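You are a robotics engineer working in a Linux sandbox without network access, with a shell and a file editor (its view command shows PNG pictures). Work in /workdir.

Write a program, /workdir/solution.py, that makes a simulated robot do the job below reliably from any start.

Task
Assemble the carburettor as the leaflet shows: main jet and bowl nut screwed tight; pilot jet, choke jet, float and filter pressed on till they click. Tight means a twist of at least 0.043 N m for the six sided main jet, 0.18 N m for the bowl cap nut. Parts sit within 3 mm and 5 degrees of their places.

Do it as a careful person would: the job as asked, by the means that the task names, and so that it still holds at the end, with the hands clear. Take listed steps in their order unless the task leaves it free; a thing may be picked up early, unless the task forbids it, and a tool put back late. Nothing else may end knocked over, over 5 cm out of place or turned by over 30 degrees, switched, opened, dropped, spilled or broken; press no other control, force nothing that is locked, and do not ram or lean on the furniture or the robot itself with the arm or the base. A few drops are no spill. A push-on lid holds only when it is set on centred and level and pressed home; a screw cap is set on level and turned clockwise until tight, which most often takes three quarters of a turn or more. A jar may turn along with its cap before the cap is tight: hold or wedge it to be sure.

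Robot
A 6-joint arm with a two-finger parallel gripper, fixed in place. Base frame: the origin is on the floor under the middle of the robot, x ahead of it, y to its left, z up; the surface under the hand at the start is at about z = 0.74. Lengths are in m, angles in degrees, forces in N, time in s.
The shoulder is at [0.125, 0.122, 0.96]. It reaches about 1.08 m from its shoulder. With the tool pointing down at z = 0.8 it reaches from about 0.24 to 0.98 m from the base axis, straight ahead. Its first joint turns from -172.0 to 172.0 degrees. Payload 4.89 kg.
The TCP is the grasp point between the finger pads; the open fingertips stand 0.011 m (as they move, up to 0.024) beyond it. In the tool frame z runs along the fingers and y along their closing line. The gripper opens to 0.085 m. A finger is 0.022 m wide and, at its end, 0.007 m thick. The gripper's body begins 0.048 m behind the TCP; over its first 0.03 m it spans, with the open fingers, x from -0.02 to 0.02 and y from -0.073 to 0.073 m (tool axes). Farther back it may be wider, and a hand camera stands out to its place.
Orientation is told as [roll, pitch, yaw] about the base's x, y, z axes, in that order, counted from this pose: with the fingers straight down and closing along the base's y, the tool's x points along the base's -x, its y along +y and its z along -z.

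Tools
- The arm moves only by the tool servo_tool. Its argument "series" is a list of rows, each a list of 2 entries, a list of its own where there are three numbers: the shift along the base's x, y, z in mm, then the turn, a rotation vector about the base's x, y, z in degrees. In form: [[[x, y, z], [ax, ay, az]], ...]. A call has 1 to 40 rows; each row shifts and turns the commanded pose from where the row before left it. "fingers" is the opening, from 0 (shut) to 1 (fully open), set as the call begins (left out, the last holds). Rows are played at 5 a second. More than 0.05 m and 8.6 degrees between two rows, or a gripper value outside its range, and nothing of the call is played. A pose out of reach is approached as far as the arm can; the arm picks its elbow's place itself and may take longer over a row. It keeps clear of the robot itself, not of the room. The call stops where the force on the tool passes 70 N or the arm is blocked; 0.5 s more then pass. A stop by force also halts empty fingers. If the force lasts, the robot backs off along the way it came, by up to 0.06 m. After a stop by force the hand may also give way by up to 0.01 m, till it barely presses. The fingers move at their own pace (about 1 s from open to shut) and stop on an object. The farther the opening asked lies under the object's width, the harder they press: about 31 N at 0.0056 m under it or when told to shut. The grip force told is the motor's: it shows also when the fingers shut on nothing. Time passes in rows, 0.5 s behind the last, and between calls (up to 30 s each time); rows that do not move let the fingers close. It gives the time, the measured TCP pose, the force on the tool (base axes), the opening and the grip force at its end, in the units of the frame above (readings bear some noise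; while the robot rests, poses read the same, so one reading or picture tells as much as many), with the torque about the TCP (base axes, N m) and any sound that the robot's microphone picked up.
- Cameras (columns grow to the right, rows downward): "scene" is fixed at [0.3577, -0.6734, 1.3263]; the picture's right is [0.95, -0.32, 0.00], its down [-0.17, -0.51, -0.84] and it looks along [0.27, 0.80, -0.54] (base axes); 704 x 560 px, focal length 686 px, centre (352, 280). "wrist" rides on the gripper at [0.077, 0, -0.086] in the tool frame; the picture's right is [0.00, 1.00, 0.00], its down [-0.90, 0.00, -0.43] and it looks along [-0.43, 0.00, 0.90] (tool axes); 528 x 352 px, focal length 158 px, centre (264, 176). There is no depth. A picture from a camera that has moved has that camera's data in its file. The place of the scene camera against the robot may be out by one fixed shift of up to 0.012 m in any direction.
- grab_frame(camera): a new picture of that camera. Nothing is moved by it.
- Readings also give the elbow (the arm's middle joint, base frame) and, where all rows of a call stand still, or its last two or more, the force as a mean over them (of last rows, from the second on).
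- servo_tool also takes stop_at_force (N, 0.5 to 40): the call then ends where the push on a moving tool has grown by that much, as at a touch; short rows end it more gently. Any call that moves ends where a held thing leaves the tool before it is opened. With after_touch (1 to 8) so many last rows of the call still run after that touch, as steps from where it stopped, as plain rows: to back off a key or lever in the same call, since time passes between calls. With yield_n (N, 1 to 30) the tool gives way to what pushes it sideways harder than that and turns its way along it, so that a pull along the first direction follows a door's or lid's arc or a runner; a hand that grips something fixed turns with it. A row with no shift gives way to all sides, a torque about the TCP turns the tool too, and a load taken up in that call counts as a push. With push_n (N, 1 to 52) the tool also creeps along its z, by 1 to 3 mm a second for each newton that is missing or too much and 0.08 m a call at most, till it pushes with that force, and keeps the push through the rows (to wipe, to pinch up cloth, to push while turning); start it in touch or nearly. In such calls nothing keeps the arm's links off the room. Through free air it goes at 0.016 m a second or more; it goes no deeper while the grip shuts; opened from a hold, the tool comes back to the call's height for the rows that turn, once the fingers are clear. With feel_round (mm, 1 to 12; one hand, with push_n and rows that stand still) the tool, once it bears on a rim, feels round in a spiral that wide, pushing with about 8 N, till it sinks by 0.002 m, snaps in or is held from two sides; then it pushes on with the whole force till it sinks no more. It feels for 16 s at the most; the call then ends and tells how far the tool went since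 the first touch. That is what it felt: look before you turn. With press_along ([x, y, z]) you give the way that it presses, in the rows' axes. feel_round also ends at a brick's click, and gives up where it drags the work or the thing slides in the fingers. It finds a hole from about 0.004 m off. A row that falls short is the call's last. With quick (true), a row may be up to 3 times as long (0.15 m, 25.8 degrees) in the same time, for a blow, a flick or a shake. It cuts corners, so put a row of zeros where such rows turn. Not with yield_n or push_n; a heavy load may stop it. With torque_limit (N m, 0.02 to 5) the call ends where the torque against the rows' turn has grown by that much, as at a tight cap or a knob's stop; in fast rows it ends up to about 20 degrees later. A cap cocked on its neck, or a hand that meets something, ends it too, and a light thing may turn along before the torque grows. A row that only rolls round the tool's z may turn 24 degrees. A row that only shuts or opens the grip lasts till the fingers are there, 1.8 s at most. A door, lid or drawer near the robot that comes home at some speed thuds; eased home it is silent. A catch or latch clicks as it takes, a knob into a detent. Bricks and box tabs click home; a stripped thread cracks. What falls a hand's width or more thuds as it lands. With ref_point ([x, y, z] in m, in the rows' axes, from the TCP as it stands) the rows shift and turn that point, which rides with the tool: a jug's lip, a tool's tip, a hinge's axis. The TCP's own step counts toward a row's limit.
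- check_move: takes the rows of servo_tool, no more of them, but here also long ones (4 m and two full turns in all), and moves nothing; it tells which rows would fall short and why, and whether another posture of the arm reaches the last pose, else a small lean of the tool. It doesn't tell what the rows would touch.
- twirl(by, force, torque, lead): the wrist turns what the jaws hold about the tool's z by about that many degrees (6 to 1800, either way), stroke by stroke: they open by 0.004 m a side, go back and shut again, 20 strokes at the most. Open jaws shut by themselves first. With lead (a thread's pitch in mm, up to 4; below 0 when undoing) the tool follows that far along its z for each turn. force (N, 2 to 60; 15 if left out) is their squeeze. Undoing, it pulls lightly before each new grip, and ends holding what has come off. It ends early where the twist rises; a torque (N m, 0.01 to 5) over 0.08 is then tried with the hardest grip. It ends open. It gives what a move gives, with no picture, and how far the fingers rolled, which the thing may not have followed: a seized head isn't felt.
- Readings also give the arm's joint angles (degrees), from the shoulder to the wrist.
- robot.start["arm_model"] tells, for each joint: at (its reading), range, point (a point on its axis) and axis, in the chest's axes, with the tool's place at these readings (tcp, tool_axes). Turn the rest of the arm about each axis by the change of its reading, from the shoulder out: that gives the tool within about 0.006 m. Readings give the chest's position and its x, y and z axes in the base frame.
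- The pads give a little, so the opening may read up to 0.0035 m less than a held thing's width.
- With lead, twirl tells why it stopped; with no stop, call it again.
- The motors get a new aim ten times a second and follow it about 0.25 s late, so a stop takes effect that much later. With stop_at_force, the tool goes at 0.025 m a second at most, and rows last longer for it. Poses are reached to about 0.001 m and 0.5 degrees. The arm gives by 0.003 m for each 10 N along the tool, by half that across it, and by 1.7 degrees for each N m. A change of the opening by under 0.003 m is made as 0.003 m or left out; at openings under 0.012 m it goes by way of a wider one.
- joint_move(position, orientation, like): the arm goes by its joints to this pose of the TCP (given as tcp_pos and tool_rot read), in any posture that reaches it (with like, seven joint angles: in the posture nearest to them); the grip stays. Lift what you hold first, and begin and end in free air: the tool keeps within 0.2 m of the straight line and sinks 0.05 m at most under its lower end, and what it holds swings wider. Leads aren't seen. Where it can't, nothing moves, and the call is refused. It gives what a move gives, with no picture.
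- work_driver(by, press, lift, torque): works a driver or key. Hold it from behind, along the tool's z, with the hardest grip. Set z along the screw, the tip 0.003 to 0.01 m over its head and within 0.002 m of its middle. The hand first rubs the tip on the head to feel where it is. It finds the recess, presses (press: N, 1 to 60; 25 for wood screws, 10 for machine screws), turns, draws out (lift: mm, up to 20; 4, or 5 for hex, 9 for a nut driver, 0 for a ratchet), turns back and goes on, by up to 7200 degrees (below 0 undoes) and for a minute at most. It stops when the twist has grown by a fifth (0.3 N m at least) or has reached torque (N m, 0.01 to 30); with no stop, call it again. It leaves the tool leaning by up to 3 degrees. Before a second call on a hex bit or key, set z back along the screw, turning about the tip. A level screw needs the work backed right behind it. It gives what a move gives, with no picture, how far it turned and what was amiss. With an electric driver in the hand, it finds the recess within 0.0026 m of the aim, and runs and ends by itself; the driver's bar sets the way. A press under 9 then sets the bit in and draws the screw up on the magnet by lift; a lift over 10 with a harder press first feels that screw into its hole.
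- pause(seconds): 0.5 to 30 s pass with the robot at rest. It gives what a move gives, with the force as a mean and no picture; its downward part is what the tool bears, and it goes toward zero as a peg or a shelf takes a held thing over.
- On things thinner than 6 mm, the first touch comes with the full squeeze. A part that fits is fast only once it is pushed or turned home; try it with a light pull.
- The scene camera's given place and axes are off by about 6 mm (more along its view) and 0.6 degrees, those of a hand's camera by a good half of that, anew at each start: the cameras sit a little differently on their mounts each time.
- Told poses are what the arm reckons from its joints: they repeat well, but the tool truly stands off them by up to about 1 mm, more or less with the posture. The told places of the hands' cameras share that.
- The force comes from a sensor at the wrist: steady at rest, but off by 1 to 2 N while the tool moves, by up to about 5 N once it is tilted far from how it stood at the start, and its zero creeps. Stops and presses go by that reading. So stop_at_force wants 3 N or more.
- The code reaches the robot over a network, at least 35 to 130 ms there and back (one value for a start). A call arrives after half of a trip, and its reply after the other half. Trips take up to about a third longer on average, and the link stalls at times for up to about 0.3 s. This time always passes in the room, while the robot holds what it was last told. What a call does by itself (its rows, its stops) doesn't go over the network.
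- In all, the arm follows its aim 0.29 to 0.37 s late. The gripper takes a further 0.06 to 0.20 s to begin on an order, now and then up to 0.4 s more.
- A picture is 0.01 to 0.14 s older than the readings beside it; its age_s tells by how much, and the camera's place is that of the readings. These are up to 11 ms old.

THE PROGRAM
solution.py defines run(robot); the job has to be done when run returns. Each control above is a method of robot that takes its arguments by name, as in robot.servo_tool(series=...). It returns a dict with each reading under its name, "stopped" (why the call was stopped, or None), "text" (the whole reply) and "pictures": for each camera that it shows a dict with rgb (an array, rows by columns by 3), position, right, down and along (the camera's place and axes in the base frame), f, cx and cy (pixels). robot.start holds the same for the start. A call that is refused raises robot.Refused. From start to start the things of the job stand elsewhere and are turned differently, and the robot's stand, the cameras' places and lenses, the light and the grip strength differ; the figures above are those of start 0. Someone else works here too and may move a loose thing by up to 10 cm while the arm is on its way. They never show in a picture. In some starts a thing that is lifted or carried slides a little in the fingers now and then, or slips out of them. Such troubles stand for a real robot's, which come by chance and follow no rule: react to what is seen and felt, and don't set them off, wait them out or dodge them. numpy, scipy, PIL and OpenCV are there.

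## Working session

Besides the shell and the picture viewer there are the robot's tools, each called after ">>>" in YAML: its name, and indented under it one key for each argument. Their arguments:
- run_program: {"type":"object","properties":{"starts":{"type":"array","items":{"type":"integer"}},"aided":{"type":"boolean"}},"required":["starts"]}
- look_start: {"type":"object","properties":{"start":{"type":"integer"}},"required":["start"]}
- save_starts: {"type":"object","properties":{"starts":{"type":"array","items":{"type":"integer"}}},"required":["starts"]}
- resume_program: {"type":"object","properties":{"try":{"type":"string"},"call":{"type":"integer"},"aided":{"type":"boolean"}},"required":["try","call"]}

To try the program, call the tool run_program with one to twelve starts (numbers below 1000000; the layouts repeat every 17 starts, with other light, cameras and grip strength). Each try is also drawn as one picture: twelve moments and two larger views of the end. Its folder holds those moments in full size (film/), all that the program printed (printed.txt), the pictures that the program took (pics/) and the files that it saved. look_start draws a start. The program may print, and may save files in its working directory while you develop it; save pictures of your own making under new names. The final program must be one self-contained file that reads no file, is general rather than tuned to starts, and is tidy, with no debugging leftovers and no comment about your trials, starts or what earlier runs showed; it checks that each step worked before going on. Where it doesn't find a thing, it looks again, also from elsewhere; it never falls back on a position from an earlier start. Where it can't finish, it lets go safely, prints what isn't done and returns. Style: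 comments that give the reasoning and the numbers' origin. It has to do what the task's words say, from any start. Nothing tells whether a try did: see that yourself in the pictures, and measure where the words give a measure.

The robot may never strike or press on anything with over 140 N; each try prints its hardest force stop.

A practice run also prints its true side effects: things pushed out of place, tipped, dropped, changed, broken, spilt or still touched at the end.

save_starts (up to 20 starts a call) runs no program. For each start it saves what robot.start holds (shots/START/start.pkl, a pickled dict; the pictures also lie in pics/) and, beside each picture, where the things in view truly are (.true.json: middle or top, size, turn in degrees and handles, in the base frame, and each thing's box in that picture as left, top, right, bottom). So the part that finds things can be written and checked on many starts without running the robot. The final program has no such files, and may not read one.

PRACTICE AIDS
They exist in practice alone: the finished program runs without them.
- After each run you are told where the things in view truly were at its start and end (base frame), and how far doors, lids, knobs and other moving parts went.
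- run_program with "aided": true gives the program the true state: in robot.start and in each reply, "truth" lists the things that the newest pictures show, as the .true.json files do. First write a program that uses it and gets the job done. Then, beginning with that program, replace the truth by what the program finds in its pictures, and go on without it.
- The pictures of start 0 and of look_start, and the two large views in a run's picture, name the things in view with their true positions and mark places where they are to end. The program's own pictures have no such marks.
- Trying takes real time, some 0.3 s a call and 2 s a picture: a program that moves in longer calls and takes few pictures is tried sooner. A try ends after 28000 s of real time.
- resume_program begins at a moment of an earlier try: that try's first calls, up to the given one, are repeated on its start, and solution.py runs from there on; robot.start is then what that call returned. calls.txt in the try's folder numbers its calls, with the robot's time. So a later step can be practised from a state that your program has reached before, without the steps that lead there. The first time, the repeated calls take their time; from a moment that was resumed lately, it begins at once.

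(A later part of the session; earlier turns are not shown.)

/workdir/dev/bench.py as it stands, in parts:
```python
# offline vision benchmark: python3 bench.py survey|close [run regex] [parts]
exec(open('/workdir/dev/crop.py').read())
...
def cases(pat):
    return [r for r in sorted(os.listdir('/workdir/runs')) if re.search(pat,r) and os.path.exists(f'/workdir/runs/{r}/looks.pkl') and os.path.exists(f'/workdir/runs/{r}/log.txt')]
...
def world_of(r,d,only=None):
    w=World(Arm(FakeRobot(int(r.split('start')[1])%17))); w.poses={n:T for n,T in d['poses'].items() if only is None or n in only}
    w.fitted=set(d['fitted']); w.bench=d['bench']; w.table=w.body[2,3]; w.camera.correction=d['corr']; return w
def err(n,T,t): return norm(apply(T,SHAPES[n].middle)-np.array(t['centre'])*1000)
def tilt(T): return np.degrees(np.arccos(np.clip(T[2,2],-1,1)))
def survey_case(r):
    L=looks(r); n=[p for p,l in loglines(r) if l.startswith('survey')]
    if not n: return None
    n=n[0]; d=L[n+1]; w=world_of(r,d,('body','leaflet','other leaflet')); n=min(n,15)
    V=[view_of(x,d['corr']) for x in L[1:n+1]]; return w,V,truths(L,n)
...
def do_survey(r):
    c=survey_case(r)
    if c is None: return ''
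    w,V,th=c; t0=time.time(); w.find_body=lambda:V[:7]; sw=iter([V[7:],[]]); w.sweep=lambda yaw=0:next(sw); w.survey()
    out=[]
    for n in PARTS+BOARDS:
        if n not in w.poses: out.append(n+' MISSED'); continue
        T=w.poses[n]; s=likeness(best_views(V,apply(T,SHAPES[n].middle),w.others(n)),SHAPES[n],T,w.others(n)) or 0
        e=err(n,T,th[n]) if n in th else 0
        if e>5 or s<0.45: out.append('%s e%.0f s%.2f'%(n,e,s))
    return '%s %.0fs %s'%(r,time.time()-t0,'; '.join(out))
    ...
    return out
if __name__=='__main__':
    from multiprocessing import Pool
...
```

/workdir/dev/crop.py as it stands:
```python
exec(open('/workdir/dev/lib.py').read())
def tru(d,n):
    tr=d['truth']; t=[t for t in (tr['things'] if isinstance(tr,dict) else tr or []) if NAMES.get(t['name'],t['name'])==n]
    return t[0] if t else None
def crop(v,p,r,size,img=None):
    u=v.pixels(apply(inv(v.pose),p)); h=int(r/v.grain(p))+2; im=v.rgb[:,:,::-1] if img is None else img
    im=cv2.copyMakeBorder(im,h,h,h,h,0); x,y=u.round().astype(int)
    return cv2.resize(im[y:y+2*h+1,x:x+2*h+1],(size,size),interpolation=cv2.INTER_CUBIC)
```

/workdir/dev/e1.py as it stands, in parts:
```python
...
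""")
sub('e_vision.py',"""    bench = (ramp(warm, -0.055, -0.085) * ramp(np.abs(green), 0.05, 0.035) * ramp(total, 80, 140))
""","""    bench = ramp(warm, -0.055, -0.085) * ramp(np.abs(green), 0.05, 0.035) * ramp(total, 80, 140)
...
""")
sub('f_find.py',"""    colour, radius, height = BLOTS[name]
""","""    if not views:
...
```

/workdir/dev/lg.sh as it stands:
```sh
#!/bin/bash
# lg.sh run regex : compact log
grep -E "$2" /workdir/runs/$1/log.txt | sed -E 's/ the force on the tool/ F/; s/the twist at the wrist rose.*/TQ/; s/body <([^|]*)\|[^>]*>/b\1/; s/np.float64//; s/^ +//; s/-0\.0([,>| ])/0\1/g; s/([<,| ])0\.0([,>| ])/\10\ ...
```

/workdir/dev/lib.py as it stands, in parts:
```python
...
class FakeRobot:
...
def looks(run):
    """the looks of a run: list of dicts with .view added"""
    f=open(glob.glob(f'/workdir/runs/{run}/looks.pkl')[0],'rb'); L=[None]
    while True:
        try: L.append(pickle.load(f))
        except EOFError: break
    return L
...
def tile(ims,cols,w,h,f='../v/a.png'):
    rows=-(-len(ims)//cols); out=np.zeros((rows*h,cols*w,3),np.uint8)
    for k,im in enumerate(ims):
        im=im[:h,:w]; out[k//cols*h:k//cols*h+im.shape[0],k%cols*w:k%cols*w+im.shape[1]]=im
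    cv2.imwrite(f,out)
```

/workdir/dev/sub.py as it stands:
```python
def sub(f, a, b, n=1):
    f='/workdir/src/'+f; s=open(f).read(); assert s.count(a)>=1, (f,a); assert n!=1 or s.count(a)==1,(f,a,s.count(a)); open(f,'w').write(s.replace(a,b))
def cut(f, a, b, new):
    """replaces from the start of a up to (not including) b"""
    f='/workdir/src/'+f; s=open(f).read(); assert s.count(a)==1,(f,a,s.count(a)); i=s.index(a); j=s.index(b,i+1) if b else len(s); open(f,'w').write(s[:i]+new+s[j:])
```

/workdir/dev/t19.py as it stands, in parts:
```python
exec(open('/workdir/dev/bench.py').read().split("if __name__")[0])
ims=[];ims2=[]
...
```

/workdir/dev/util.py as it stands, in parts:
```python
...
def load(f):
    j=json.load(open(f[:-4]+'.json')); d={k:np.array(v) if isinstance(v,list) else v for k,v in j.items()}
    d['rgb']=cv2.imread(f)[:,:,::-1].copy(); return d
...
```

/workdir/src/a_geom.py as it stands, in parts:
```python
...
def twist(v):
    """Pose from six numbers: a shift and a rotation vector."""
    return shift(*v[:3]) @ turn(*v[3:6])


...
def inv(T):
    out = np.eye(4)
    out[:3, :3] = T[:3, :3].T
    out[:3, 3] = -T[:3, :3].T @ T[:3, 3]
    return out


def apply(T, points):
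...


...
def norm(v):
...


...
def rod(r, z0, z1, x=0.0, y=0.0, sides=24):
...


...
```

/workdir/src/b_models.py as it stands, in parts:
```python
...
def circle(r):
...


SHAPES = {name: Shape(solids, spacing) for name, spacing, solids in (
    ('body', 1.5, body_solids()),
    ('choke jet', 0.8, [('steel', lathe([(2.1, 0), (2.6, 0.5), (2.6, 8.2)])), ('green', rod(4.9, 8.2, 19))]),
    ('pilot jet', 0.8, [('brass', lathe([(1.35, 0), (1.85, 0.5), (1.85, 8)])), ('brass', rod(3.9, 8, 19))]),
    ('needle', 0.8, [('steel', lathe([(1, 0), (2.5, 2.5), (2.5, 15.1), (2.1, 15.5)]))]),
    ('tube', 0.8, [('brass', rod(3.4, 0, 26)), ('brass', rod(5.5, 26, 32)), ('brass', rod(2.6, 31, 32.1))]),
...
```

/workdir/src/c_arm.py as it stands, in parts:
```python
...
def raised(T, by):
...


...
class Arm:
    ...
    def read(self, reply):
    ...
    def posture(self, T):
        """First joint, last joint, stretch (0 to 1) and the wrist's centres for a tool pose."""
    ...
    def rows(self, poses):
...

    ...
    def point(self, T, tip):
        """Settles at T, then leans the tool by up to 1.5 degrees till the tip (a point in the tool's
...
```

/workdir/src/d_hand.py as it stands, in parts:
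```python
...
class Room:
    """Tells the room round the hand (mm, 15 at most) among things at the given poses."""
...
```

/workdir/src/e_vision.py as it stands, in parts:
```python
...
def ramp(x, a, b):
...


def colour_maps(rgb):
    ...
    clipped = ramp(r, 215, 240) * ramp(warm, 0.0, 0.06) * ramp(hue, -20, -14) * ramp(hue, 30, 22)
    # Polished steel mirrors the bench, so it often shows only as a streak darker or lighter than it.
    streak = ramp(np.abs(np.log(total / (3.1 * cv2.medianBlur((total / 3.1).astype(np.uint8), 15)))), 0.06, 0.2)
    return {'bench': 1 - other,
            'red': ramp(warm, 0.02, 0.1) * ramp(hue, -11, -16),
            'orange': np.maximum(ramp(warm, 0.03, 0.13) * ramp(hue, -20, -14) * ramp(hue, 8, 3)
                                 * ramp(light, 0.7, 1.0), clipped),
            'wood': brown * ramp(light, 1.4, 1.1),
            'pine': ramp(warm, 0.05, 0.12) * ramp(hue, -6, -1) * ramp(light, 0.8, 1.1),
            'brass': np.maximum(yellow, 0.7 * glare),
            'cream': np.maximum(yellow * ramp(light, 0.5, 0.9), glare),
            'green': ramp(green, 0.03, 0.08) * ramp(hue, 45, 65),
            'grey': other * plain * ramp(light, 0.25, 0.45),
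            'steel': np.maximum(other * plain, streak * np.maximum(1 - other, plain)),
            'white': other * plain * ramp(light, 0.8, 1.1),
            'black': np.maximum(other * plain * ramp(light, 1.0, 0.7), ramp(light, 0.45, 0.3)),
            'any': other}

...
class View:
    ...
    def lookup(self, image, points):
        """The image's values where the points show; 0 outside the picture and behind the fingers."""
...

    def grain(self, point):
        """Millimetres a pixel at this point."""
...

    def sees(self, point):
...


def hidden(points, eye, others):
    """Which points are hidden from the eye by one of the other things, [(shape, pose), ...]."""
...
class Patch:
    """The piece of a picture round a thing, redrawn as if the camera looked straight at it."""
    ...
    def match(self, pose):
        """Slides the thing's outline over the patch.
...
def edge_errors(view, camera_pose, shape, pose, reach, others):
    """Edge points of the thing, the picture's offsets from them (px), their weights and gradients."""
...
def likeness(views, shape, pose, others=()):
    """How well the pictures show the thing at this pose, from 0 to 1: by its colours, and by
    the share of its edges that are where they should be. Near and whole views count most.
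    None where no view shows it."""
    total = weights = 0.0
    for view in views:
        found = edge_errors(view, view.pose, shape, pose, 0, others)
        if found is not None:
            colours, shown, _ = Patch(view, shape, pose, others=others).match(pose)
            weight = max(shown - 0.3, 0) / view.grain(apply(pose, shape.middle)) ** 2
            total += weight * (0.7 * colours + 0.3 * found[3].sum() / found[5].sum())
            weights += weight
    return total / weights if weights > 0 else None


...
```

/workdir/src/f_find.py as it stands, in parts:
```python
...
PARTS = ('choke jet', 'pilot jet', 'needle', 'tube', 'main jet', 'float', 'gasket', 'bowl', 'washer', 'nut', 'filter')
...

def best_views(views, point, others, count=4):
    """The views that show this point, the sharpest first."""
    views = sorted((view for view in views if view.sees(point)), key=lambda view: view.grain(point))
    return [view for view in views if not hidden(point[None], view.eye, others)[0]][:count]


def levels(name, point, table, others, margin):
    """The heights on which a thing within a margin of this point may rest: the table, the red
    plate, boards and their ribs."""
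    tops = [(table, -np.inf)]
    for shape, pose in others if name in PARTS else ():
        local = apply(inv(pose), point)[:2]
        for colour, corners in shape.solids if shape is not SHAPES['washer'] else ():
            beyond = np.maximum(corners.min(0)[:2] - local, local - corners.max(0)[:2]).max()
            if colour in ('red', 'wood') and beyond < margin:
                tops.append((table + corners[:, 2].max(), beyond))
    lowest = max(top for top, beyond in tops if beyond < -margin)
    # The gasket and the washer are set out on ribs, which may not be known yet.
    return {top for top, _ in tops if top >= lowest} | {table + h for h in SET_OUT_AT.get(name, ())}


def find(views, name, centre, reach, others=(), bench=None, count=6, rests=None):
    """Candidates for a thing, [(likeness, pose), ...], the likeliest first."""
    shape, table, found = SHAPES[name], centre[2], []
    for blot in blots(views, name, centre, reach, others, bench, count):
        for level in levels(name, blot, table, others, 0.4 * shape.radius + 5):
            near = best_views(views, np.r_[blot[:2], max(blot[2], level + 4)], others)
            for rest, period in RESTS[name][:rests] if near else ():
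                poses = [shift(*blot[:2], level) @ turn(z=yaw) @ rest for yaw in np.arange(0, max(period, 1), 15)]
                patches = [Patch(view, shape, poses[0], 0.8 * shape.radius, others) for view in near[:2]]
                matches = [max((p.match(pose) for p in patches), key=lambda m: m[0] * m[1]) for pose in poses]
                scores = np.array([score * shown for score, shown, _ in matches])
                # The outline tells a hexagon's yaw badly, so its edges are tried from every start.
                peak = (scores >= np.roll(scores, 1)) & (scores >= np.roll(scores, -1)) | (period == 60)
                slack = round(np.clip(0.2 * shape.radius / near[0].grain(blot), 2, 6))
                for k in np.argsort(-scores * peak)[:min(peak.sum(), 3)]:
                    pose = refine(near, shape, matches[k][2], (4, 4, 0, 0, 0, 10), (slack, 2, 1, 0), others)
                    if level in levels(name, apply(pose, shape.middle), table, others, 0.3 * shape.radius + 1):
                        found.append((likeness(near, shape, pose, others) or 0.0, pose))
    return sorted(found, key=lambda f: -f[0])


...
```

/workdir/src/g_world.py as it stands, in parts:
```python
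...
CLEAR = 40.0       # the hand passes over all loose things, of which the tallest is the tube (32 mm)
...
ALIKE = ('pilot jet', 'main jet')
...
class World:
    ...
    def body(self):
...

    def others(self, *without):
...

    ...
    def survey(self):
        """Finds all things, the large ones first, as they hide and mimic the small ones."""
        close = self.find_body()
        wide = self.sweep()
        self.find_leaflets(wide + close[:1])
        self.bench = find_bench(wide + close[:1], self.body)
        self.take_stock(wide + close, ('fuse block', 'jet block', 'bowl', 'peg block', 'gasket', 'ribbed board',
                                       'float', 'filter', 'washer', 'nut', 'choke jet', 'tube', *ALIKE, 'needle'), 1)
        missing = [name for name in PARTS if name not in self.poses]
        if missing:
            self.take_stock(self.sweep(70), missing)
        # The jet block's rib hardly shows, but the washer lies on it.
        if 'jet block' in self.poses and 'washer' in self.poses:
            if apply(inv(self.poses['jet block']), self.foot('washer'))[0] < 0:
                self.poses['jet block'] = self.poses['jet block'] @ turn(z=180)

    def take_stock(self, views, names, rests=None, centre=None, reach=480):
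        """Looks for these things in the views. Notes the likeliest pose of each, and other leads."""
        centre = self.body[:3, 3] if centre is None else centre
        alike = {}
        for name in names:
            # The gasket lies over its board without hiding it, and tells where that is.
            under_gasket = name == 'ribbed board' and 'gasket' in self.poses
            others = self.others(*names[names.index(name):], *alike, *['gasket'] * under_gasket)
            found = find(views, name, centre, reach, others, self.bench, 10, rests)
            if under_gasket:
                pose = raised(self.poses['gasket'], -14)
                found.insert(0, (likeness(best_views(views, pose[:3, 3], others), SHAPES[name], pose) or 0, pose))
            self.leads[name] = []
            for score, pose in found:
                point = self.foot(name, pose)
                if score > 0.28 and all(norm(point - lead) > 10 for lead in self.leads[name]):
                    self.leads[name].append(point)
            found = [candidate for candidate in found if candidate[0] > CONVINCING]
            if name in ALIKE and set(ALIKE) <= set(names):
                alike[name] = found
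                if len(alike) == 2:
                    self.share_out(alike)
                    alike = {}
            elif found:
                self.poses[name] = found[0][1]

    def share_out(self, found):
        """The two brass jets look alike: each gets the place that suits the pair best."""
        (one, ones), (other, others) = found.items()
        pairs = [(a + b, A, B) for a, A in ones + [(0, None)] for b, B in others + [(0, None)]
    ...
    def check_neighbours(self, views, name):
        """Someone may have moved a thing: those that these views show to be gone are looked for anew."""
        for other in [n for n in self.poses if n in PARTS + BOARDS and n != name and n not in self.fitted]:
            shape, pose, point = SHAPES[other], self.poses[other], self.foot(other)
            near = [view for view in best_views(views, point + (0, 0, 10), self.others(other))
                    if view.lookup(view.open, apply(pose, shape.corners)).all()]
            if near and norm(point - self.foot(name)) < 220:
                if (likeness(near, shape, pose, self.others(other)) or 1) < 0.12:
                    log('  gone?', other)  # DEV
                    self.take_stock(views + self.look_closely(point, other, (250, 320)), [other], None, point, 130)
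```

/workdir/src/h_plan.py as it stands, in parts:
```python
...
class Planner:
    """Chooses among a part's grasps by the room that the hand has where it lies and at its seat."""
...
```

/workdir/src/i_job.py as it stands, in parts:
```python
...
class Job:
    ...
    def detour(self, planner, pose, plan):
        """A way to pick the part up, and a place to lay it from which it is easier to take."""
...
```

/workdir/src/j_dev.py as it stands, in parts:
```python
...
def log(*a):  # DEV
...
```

View /workdir/v/a.png

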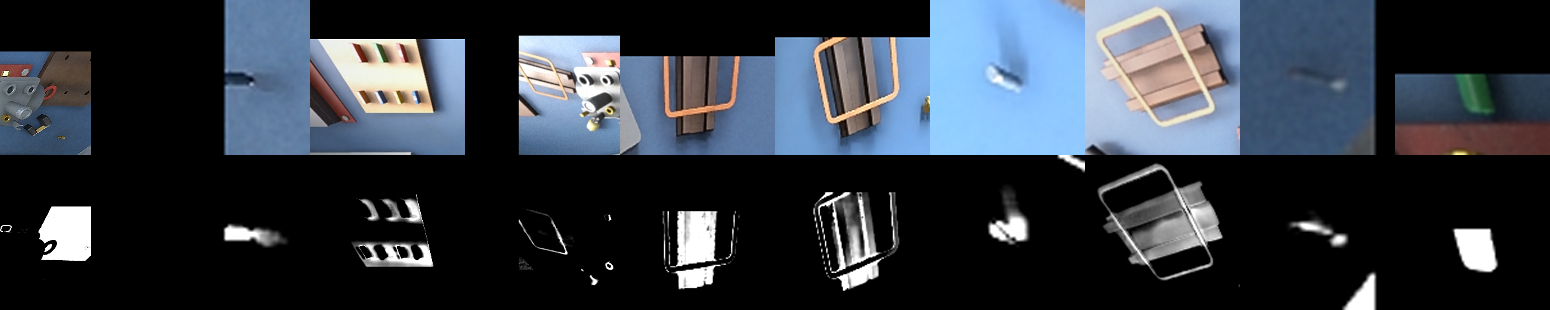

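```bash
cd /workdir/dev && cat > e2.py <<'E'
from sub import *
cut('f_find.py','def best_views','def levels','''def best_views(views, point, radius, others, count=4):
    """The views that show a thing of this radius at this point, the sharpest and most whole first."""
    rim = point + rod(radius + 3, 0, 0, sides=8)[:8]

    def blur(view):
        shown = (view.lookup(view.open, rim) > 0) & ~hidden(rim, view.eye, others)
        return view.grain(point) / (0.05 + shown.mean() ** 2)

    views = [view for view in views if view.sees(point) and not hidden(point[None], view.eye, others)[0]]
    return sorted(views, key=blur)[:count]


''')
sub('f_find.py',"max(blot[2], level + 4)], others)","max(blot[2], level + 4)], shape.radius, others)")
sub('g_world.py',"best_views(views, point + (0, 0, 10), self.others(other))","best_views(views, point + (0, 0, 10), shape.radius, self.others(other))")
cut('g_world.py',"            # The gasket lies over its board without","            self.leads[name] = []","""            others = self.others(*names[names.index(name):], *alike)
            found = find(views, name, centre, reach, others, self.bench, 10, rests)
""")
sub('g_world.py',"""            elif found:
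                self.poses[name] = found[0][1]
""","""            elif found:
                self.poses[name] = found[0][1]
                # The gasket hides much of its board, but is set out squarely on it.
                if name == 'gasket' and self.poses[name][2, 3] > self.table + 13 and 'ribbed board' not in self.poses:
                    self.poses['ribbed board'] = raised(self.poses[name], -14)
""")
sub('g_world.py',"""        self.take_stock(wide + close, ('fuse block', 'jet block', 'bowl', 'peg block', 'gasket', 'ribbed board',
                                       'float', 'filter', 'washer', 'nut', 'choke jet', 'tube', *ALIKE, 'needle'), 1)
        missing = [name for name in PARTS if name not in self.poses]
""","""        by_size = ('fuse block', 'jet block', 'bowl', 'peg block', 'gasket', 'float', 'filter', 'washer', 'nut',
                   'choke jet', 'tube', *ALIKE, 'needle')
        self.take_stock(wide + close, by_size, 1)
        missing = [name for name in by_size + ('ribbed board',) if name not in self.poses]
""")
sub('e_vision.py',"""            'pine': ramp(warm, 0.05, 0.12) * ramp(hue, -6, -1) * ramp(light, 0.8, 1.1),
""","""            'pine': np.maximum(ramp(warm, 0.05, 0.12) * ramp(hue, -6, -1) * ramp(light, 0.8, 1.1),
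                               ramp(r, 215, 240) * ramp(warm, -0.02, 0.02) * ramp(hue, -6, -1)),
""")
s=open('bench.py').read().replace("best_views(V,apply(T,SHAPES[n].middle),w.others(n))","best_views(V,apply(T,SHAPES[n].middle),SHAPES[n].radius,w.others(n))"); open('bench.py','w').write(s)
E
python3 e2.py; export OMP_NUM_THREADS=1 OPENBLAS_NUM_THREADS=1; time python3 bench.py survey
```

```text
032_start0 18s 
032_start1 16s 
032_start10 21s 
032_start3 18s 
037_start19 19s fuse block e5 s0.53
037_start21 18s 
037_start23 19s 
037_start24 18s 
037_start25 16s 
037_start26 18s gasket e1 s0.38; fuse block e6 s0.37
037_start28 19s 
037_start29 19s 
037_start31 18s fuse block e9 s0.50
037_start32 20s fuse block e0 s0.45; ribbed board e1 s0.33
037_start33 20s needle e1 s0.40
037_start34 19s 
041_start18 24s 
041_start20 21s 
041_start26 23s gasket e1 s0.38; fuse block e5 s0.41
041_start30 25s 
041_start35 22s 
041_start36 27s pilot jet e1 s0.43; fuse block e0 s0.42
041_start45 33s needle e2 s0.44; fuse block MISSED; ribbed board e1 s0.35
041_start47 25s 
041_start50 24s 
041_start63 24s 
real	4m39.884s
user	9m4.804s
sys	0m7.068s
```

```bash
cd /workdir/dev && cat > t20.py <<'E'
exec(open('/workdir/dev/bench.py').read().split("if __name__")[0])
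def parts_of(views, shape, pose, others):
    A=[]
    for view in views:
        found = edge_errors(view, view.pose, shape, pose, 0, others)
        if found is not None:
            colours, shown, _ = Patch(view, shape, pose, others=others).match(pose)
            A.append((max(shown - 0.3, 0) / view.grain(apply(pose, shape.middle)) ** 2,colours,found[3].sum() / found[5].sum()))
    A=np.array(A)
    if not len(A) or A[:,0].sum()==0: return None
    ok=A[:,0]>0.15*A[:,0].max()
    return (*(A[:,0]@A[:,1:]/A[:,0].sum()), A[ok,1].min(), ok.sum())
def one(r):
    w,V,th=survey_case(r); w.find_body=lambda:V[:7]; sw=iter([V[7:],[]]); w.sweep=lambda yaw=0:next(sw); w.survey(); out=[]
    for n in PARTS:
        o=w.others(n); seen=[]
        for s,T in find(V,n,w.body[:3,3],480,o,w.bench,10,2):
            m=apply(T,SHAPES[n].middle)
            if any(norm(m-x)<SHAPES[n].radius+4 for x in seen): continue
            seen.append(m); p=parts_of(best_views(V,m,SHAPES[n].radius,o),SHAPES[n],T,o)
            if p: out.append((r,n,err(n,T,th[n])<6,s,*p,T))
    return out
from multiprocessing import Pool
with Pool(2) as P: R=sum(P.map(one,cases('^0(37|41)')),[])
pickle.dump(R,open('cands.pkl','wb'))
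E
export OMP_NUM_THREADS=1 OPENBLAS_NUM_THREADS=1; time python3 t20.py; cat > t21.py <<'E'
import pickle,numpy as np,cv2
R=pickle.load(open('cands.pkl','rb')); names=list(dict.fromkeys(r[1] for r in R)); im=np.full((2*270,6*260,3),255,np.uint8)
for k,n in enumerate(names):
    x0,y0=k%6*260+10,k//6*270+255; cv2.rectangle(im,(x0,y0),(x0+240,y0-240),(0,0,0)); cv2.putText(im,n,(x0+5,y0-222),0,.5,(0,0,0))
    cv2.line(im,(x0+int(.36/.7*240),y0),(x0+int(.06/.7*240),y0-240),(200,200,200))
    for r in R:
        if r[1]==n: cv2.circle(im,(x0+int(max(r[4],0)*240),y0-int(r[5]*240)),3,(0,160,0) if r[2] else (0,0,255),1)
cv2.imwrite('../v/a.png',im)
E
python3 t21.py
```

```text
Still running in the background as job /tmp/bash_jobs.1000/d86ef032f579 (pid 7858).
```

View /workdir/v/a.png

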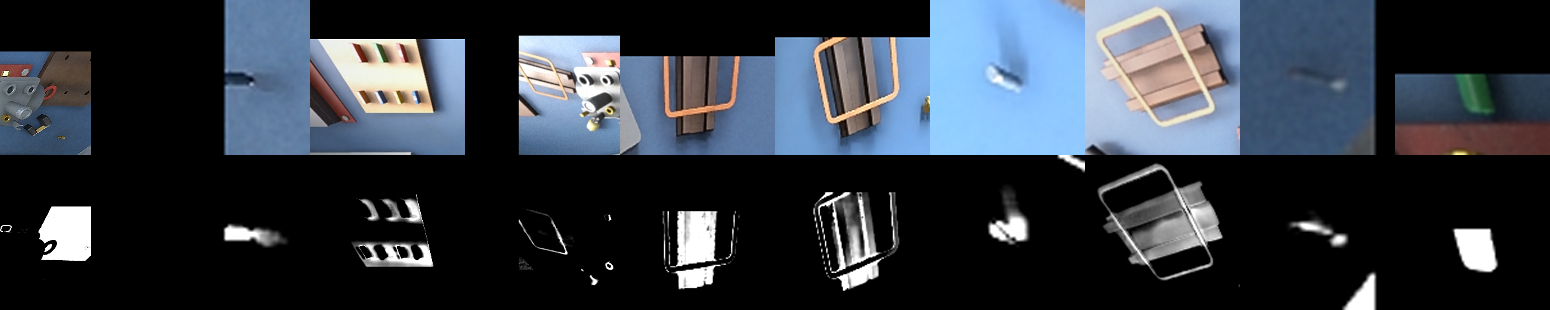

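View /workdir/v/a.png

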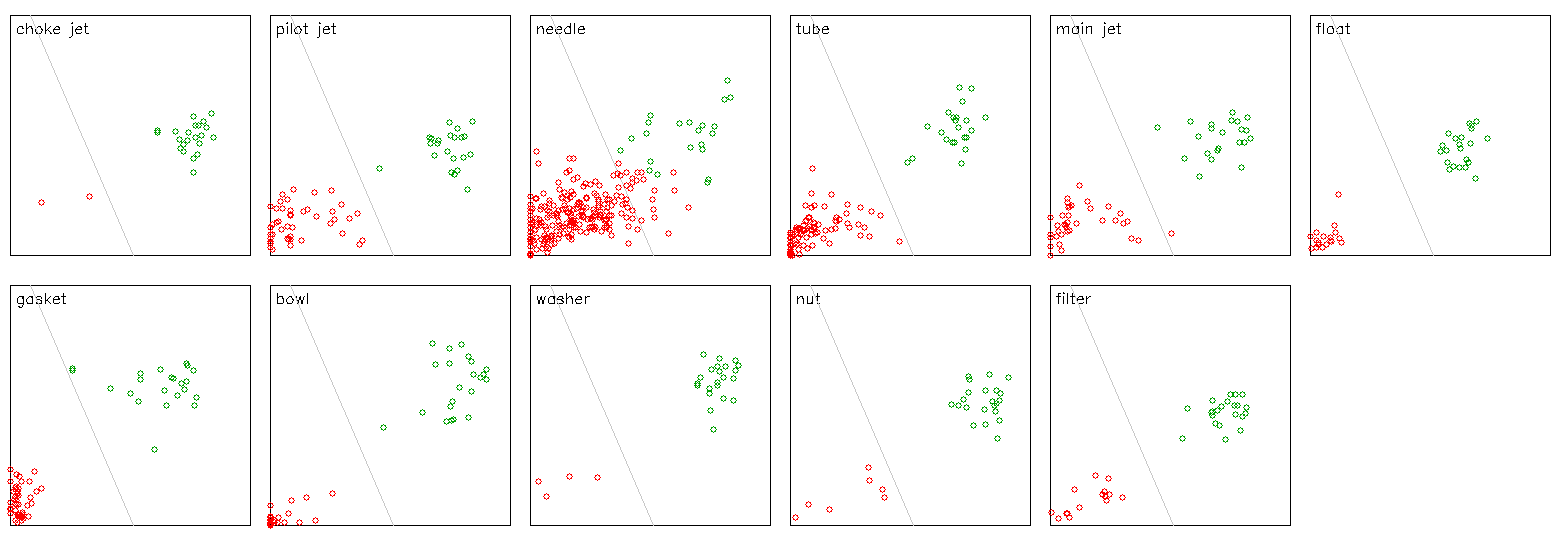

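```bash
cd /workdir/dev && sed -i 's/(0.7 \* colours + 0.3 \* found/(0.55 * colours + 0.45 * found/' ../src/e_vision.py && cat > t22.py <<'E'
exec(open('/workdir/dev/bench.py').read().split("if __name__")[0])
R=[r for r in pickle.load(open('cands.pkl','rb')) if r[1]=='needle']
sc=lambda r:.55*r[4]+.45*r[5]
F=sorted([r for r in R if not r[2]],key=lambda r:-sc(r))[:10]; T=sorted([r for r in R if r[2]],key=sc)[:5]
C={}; rows=[[],[],[]]
for r in F+T:
    if r[0] not in C: C[r[0]]=survey_case(r[0])
    w,V,th=C[r[0]]; m=apply(r[-1],SHAPES['needle'].middle); B=best_views(V,m,8,w.others())
    print(r[0],r[2],'%.2f min %.2f n%d tilt %.0f'%(sc(r),r[6],r[7],tilt(r[-1])),apply(inv(w.body),m).round())
    for k in range(3): rows[k].append(crop(B[k],m,25,102) if k<len(B) else np.zeros((9,9,3),np.uint8))
tile(sum(rows,[]),15,104,104)
E
python3 t22.py
```

```text
037_start21 False 0.49 min 0.22 n4 tilt 90 [-134. -243.    2.]
037_start23 False 0.45 min 0.54 n4 tilt 90 [  53. -357.    3.]
041_start26 False 0.45 min 0.59 n4 tilt 90 [  -1. -139.    2.]
041_start35 False 0.41 min 0.42 n4 tilt 90 [ 167. -112.    2.]
041_start50 False 0.41 min 0.32 n4 tilt 90 [ -73. -110.    2.]
037_start26 False 0.40 min 0.31 n4 tilt 90 [  61. -244.    2.]
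037_start33 False 0.40 min 0.26 n4 tilt 90 [-80. 121.   3.]
041_start20 False 0.39 min 0.41 n4 tilt 90 [ 55. 108.   3.]
041_start26 False 0.39 min 0.26 n4 tilt 90 [  18. -244.    2.]
041_start20 False 0.38 min 0.32 n4 tilt 90 [  14. -249.    2.]
037_start33 True 0.41 min 0.23 n4 tilt 0 [-75. 325.   8.]
037_start25 True 0.43 min 0.43 n4 tilt 0 [-191.  213.    8.]
041_start36 True 0.44 min 0.32 n4 tilt 0 [ 79. 224.   8.]
041_start45 True 0.45 min 0.24 n4 tilt 0 [-148.  140.    8.]
037_start31 True 0.45 min 0.28 n4 tilt 0 [-153.  -35.    8.]
```

View /workdir/v/a.png

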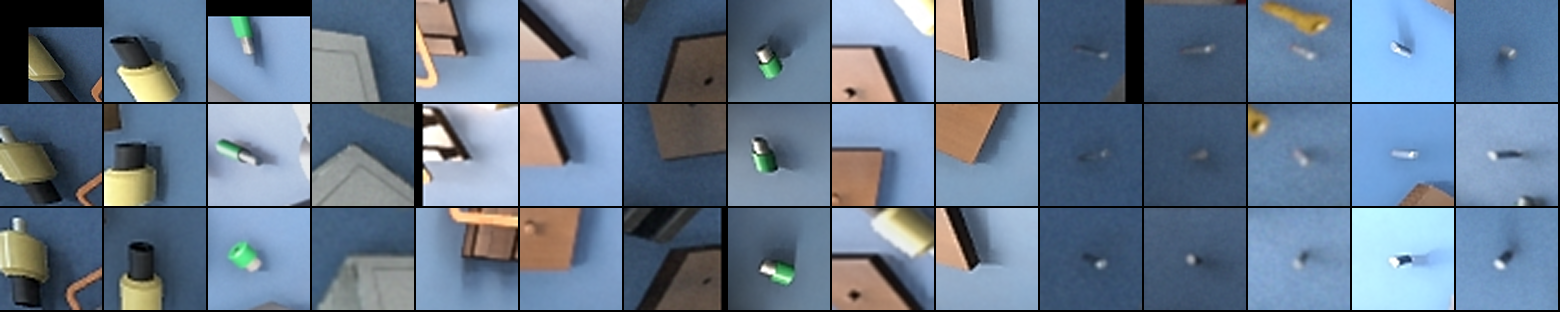

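```bash
cd /workdir && dev/lg.sh 037_start24 "filter|TROUBLE" 150 | head -12; echo; dev/lg.sh 037_start31 "tube|aimed|hemmed|TROUBLE" 150 | sed -n '4,40p' | head -44
```

```text
52 p15 survey {'body': [750.0, -91.0], 'leaflet': [987.0, -12.0], 'other leaflet': [990.0, -772.0], 'fuse block': [730.0, -536.0], 'jet block': [722.0
938 p79   see filter [0.7, 0.42, 0.23]
938 p79 plan filter <812.9,-83.7,751.6|104.4,-37.5,104.4> None
938 p79 TROUBLE filter there is no free way for the hand
980 p81   see filter [0.72, 0.42, 0.27, 0.2]
980 p81 plan filter <812.8,-83.8,751.6|104.3,-37.6,104.3> None
980 p81 TROUBLE filter there is no free way for the hand
1019 p83   see filter [0.72, 0.43, 0.17]
1019 p83 plan filter <812.7,-83.9,751.6|104.7,-37.2,104.7> None
1019 p83 TROUBLE filter there is no free way for the hand
1057 p85   see filter [0.73, 0.42, 0.23, 0.18]
1057 p85 plan filter <813.0,-83.9,751.6|104.5,-37.3,104.5> None

224 p30 aimed <0.1,-0.1,11.8|0,0,-0.2>
249 p32   see tube [0.63, 0.35, 0.19, 0.19]
255 p34 plan tube <699.6,184.5,740.2|0,0,-3.5> ((4.5), 0)
259 p35 last look tube 0.55 TRUE -0.6,0.5,-0.2 tilt 0
264 p35 grip tube 10.80 39.00
271 p37 hover tube b-0.1,0,0 hand <-0.5,0,1.4|0,-0.9,0> 0.64 0.68 TRUE -0.2,0.6,0.1 tilt 1
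275 p37 aimed <1.5,0.2,28.4|0.7,-0.3,0>
277 p37 offer tube 0.00 0 <0.4,0.1,25.4|0.7,-0.2,0> 0.3,-0.1,1.1  F
281 p37 hemmed False
285 p37 aimed <-1.1,0.1,28.4|-0.2,0.5,-0.5>
287 p37 offer tube -1.00 0 <-0.4,0.2,24.5|-0.2,0.4,-0.5> 0.9,-0.5,0  F
291 p37 hemmed False
295 p37 aimed <1.0,-0.2,28.9|0.2,-0.4,0>
297 p37 offer tube 1.00 0 <1.0,-0.2,25.8|0.2,-0.4,0> -0.4,0.4,1.0  F
301 p37 hemmed False
305 p37 aimed <0.2,-1.0,28.7|0.5,0.2,0>
307 p37 offer tube 0.00 -1 <0.3,-0.5,26.2|0.5,0.2,0> 1.0,0.4,0.9  F
311 p37 hemmed False
316 p37 aimed <0,1.1,29.4|0.3,0.7,0>
318 p37 offer tube 0.00 1 <0.2,0.9,25.2|0.2,0.7,0> 0.3,-0.7,0.9  F
322 p37 hemmed False
329 p37 aimed <-1.8,0.2,28.8|-0.7,-0.1,0>
331 p37 offer tube -2.00 0 <-1.4,0,26.2|-0.6,-0.2,0> 0.8,-0.4,1.3  F
335 p37 hemmed False
339 p37 aimed <-1.0,-1.1,29.0|0.6,0.4,0>
341 p37 offer tube -1.00 -1 <-0.7,-0.3,25.6|0.7,0.4,0> 1.3,-0.5,0.9  F
345 p37 hemmed False
349 p37 aimed <-1.1,1.1,29.2|0.5,-0.1,0>
351 p37 offer tube -1.00 1 <-0.1,0.8,24.8|0.5,-0.2,0> 0.4,-1.2,0.1  F
355 p37 hemmed False
359 p37 aimed <1.2,-1.1,29.7|0.1,0.8,0>
361 p37 offer tube 1.00 -1 <1.4,-1.3,26.5|0.1,0.8,0> 0,-0.1,0.9  F
365 p37 hemmed False
372 p37 aimed <1.1,1.1,29.5|-0.8,0,0>
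373 p37 offer tube 1.00 1 <0.8,0.7,25.8|-0.8,0.1,0> -0.5,-0.4,1.0  F
378 p37 hemmed False
383 p37 aimed <1.8,0,28.6|0.5,-0.5,0>
```

```bash
cd /workdir && cat > dev/slides.py <<'E'
import re,sys,glob,numpy as np
for f in sorted(glob.glob('/workdir/runs/%s/log.txt'%sys.argv[1])):
    L=open(f).read().split('\n')
    for i,l in enumerate(L):
        m=re.search(r'hover (.*) body .* hand <(.*)\|(.*)> (\S+) (\S+)(?: TRUE (\S+) tilt (\S+))?',l)
        if not m: continue
        h,r=[np.array(m.group(k).split(','),float) for k in (2,3)]; t=np.array((m.group(6) or '0,0,0').split(','),float); tl=float(m.group(7) or 0)
        if np.linalg.norm(t)>1.9 or tl>3.5 or np.linalg.norm(h)>2.6 or abs(r[1])>3.5:
            n=0; d=[]
            for x in L[i+1:]:
                if 'offer' in x: d.append(re.search(r'<[^,]*,[^,]*,([^|]*)',x).group(1))
                if re.search('done|TROUBLE',x): break
            print(f.split('/')[3][1:].replace('start',''),m.group(1),'seen',h[[0,2]],r[1],m.group(4),m.group(5),'true',t,tl,d[:4],len(d),x.split()[2] if x else '')
E
python3 dev/slides.py '03[127]_*' | head -50
```

```text
31_13 main jet seen [ 0.3 -0.3] -4.7 0.34 0.44 true [-0.2  0.3  0. ] 1.0 ['3.8'] 1 done
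31_5 pilot jet seen [ 2.2 -0.8] -5.9 0.62 0.72 true [ 0.2 -0.5 -0.8] 2.0 ['1.9'] 1 done
31_5 main jet seen [-4.7  3.5] 10.0 0.27 0.35 true [ 0.3  0.1 -1.3] 0.0 ['4.0'] 1 done
32_0 main jet seen [-4.6  3.5] 9.8 0.53 0.57 true [ 0.4  0.  -0.6] 1.0 ['2.8'] 1 done
32_0 nut seen [1.1 2. ] 0.3 0.48 0.65 true [-0.1  0.3 -3.9] 0.0 ['7.1', '7.4', '7.5', '8.4'] 11 TROUBLE
32_0 filter seen [-2.3  2.6] -0.5 0.61 0.71 true [-0.  -0.2 -3.5] 0.0 ['3.7'] 1 done
32_1 tube seen [-1.9  2.5] -0.7 0.59 0.64 true [-0.4 -0.5 -0.2] 1.0 ['25.1', '24.9', '26.5', '25.4'] 8 done
32_1 nut seen [-0.3  1.8] -0.5 0.61 0.69 true [-0.  -0.6 -2.4] 1.0 ['5.5'] 1 done
32_10 float seen [-0.  -0.1] 1.7 0.43 0.49 true [-1.2 -0.6 -1.4] 0.0 ['2.2'] 1 done
32_3 choke jet seen [1.7 0.8] -5.9 0.45 0.46 true [-0.1  0.  -0.2] 0.0 ['2.7'] 1 done
32_3 pilot jet seen [-2.7  2.5] 2.2 0.56 0.51 true [-0.4 -0.1 -0.7] 2.0 ['2.0'] 1 done
37_19 choke jet seen [-2.5  1.6] 7.6 0.57 0.55 true [-0.2 -0.5  0.1] 1.0 ['2.9'] 1 done
37_19 pilot jet seen [-3.2  2.2] 7.9 0.53 0.54 true [0.2 0.5 0.2] 1.0 ['3.4'] 1 done
37_19 main jet seen [-4.6  4.7] 3.4 0.21 0.17 true [-0.2 -0.5 -1.3] 2.0 ['2.9'] 1 done
37_21 choke jet seen [ 0.3 -0.1] -3.6 0.59 0.83 true [-0.1  0.1  0.1] 2.0 ['2.4'] 1 done
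37_23 tube seen [ 1. -1.] -1.3 0.67 0.69 true [ 0.2  0.3 -1.9] 0.0 ['3.5'] 1 done
37_23 main jet seen [-2.7  1.8] 7.9 0.26 0.28 true [ 0.5  0.1 -0.5] 1.0 ['2.3'] 1 done
37_23 nut seen [ 0.4 -0.3] 0.0 0.75 0.77 true [-0.5  1.  -1.9] 1.0 ['4.0'] 1 done
37_24 choke jet seen [0.6 1.3] -4.9 0.43 0.45 true [-0.   0.6  0.3] 1.0 ['2.6'] 1 done
37_24 float seen [-0.3 -3.1] 0.7 0.33 0.30 true [0.4 0.2 0.1] 0.0 ['1.8'] 1 done
37_25 choke jet seen [-2.4  1.1] 4.5 0.30 0.34 true [-0.  -0.3 -0. ] 1.0 ['3.0'] 1 done
37_25 tube seen [-1.5  2.4] -1.0 0.47 0.48 true [-0.3 -0.4 -0.2] 1.0 ['3.6'] 1 done
37_25 main jet seen [-4.1  3.1] 8.5 0.53 0.57 true [ 0.4  0.3 -0.7] 2.0 ['2.8'] 1 done
37_25 washer seen [-1.5  2.5] -1.8 0.73 0.75 true [ 0.2  0.6 -0.3] 179.0 ['2.3'] 1 done
37_26 choke jet seen [-2.3  3.5] 3.9 0.71 0.65 true [0.5 0.1 0.1] 1.0 ['3.0'] 1 done
37_26 pilot jet seen [ 2.2 -1.8] -6.5 0.73 0.69 true [-0.4  0.6  0.4] 0.0 ['2.6'] 1 done
37_28 main jet seen [-3.   2.9] 6.0 0.33 0.31 true [ 0.2 -0.1 -0.8] 0.0 ['3.3'] 1 done
37_28 float seen [1.2 1.8] -0.3 0.33 0.42 true [ 0.3  0.2 -3.2] 2.0 ['4.5'] 1 done
37_29 choke jet seen [0.4 2. ] -5.4 0.33 0.35 true [-0.1  0.7 -0.8] 1.0 ['3.1'] 1 done
37_29 main jet seen [-4.4  3.4] 10.3 0.37 0.45 true [ 0.5  1.  -1.1] 0.0 ['3.3'] 1 done
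37_29 washer seen [-0.4  1.3] 0.2 0.65 0.67 true [ 0.4  0.3 -2. ] 1.0 ['2.8'] 1 done
37_29 nut seen [ 0.1 -0.5] -1.5 0.63 0.68 true [ 1.2  1.  -1.6] 1.0 ['4.0'] 1 done
37_31 choke jet seen [-2.1  3.7] -0.8 0.38 0.43 true [-0.2  0.2 -0.4] 2.0 ['2.6'] 1 done
37_31 main jet seen [-4.8  4.1] 10.3 0.52 0.54 true [-0.1  0.4 -0.3] 1.0 ['3.4'] 1 done
37_32 choke jet seen [-2.2  2. ] 2.4 0.49 0.53 true [ 0.3 -0.4  0.4] 1.0 ['3.3'] 1 done
37_32 bowl seen [-1.4 -1.5] -0.2 0.08 0.09 true [-0.7 -1.   8.4] 165.0 ['45.4', '45.4', '45.3', '45.5'] 6 TROUBLE
37_34 needle seen [0. 0.] 0.0 None None true [0.5 2.  0.1] 1.0 ['5.6'] 1 done
37_34 main jet seen [-0.1  0.3] -4.0 0.37 0.48 true [ 0.1  1.3 -1.3] 1.0 ['4.0'] 1 done
37_34 washer seen [ 1.7 -0.3] -4.1 0.56 0.57 true [-0.1  0.8  0.1] 1.0 ['2.5'] 1 done
```

```bash
cd /workdir/dev && dev=1; ../dev/lg.sh 037_start24 "detour" | head -2; cat > t23.py <<'E'
exec(open('/workdir/dev/bench.py').read().split("if __name__")[0])
r='037_start24'; L=looks(r); d=L[80]; w=world_of(r,d); w.poses['filter']=twist([812.9,-83.7,751.6,104.4,-37.5,104.4]); w.arm.aim=w.arm.pose=L[79]['hand'][0]
job=Job(FakeRobot(7)); job.world=w; job.arm=w.arm
pl=Planner('filter',w.body,w.room('filter')); pick,place=job.detour(pl,w.poses['filter'],None)
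G,width,P,op=pick; goal=raised(P@G,CLEAR); arm=w.arm
print(inv(w.body)@goal, arm.posture(goal)[:3], arm.posture(arm.aim)[:3],op)
room=Room(arm,w.table+CLEAR-12,w.poses)
print([round(room(raised(goal,z),(op,85)),1) for z in range(0,200,16)])
print([round(room(raised(goal,z),(op,op)),1) for z in range(0,200,16)])
print([round(room(raised(arm.aim,z),(op,85)),1) for z in range(0,200,16)])
E
python3 t23.py
```

```text
340 p39 detour <816.2,169.5,745.1|0,-90.0,0>
938 p79 detour <836.3,-250.5,751.6|0,-90.0,0>
[[ -0.7    0.64  -0.33  84.97]
 [  0.58   0.77   0.27 -11.58]
 [  0.42  -0.    -0.91  69.5 ]
 [  0.     0.     0.     1.  ]] (np.float64(-19.93611244132928), np.float64(17.87311352934524), np.float64(0.9499861016125833)) (np.float64(-17.2397831615323), np.float64(150.46025926326587), np.float64(0.8332689601532987)) 31.999999877251582
[np.float64(9.7), np.float64(5.1), np.float64(10.3), np.float64(11.3), np.float64(11.6), 15.0, -99.0, -99.0, -99.0, -99.0, -99.0, -99.0, -99.0]
[15.0, 15.0, 15.0, 15.0, 15.0, 15.0, -99.0, -99.0, -99.0, -99.0, -99.0, -99.0, -99.0]
[15.0, 15.0, 15.0, 15.0, 15.0, 15.0, 15.0, 15.0, 15.0, 15.0, 15.0, 15.0, 15.0]
```

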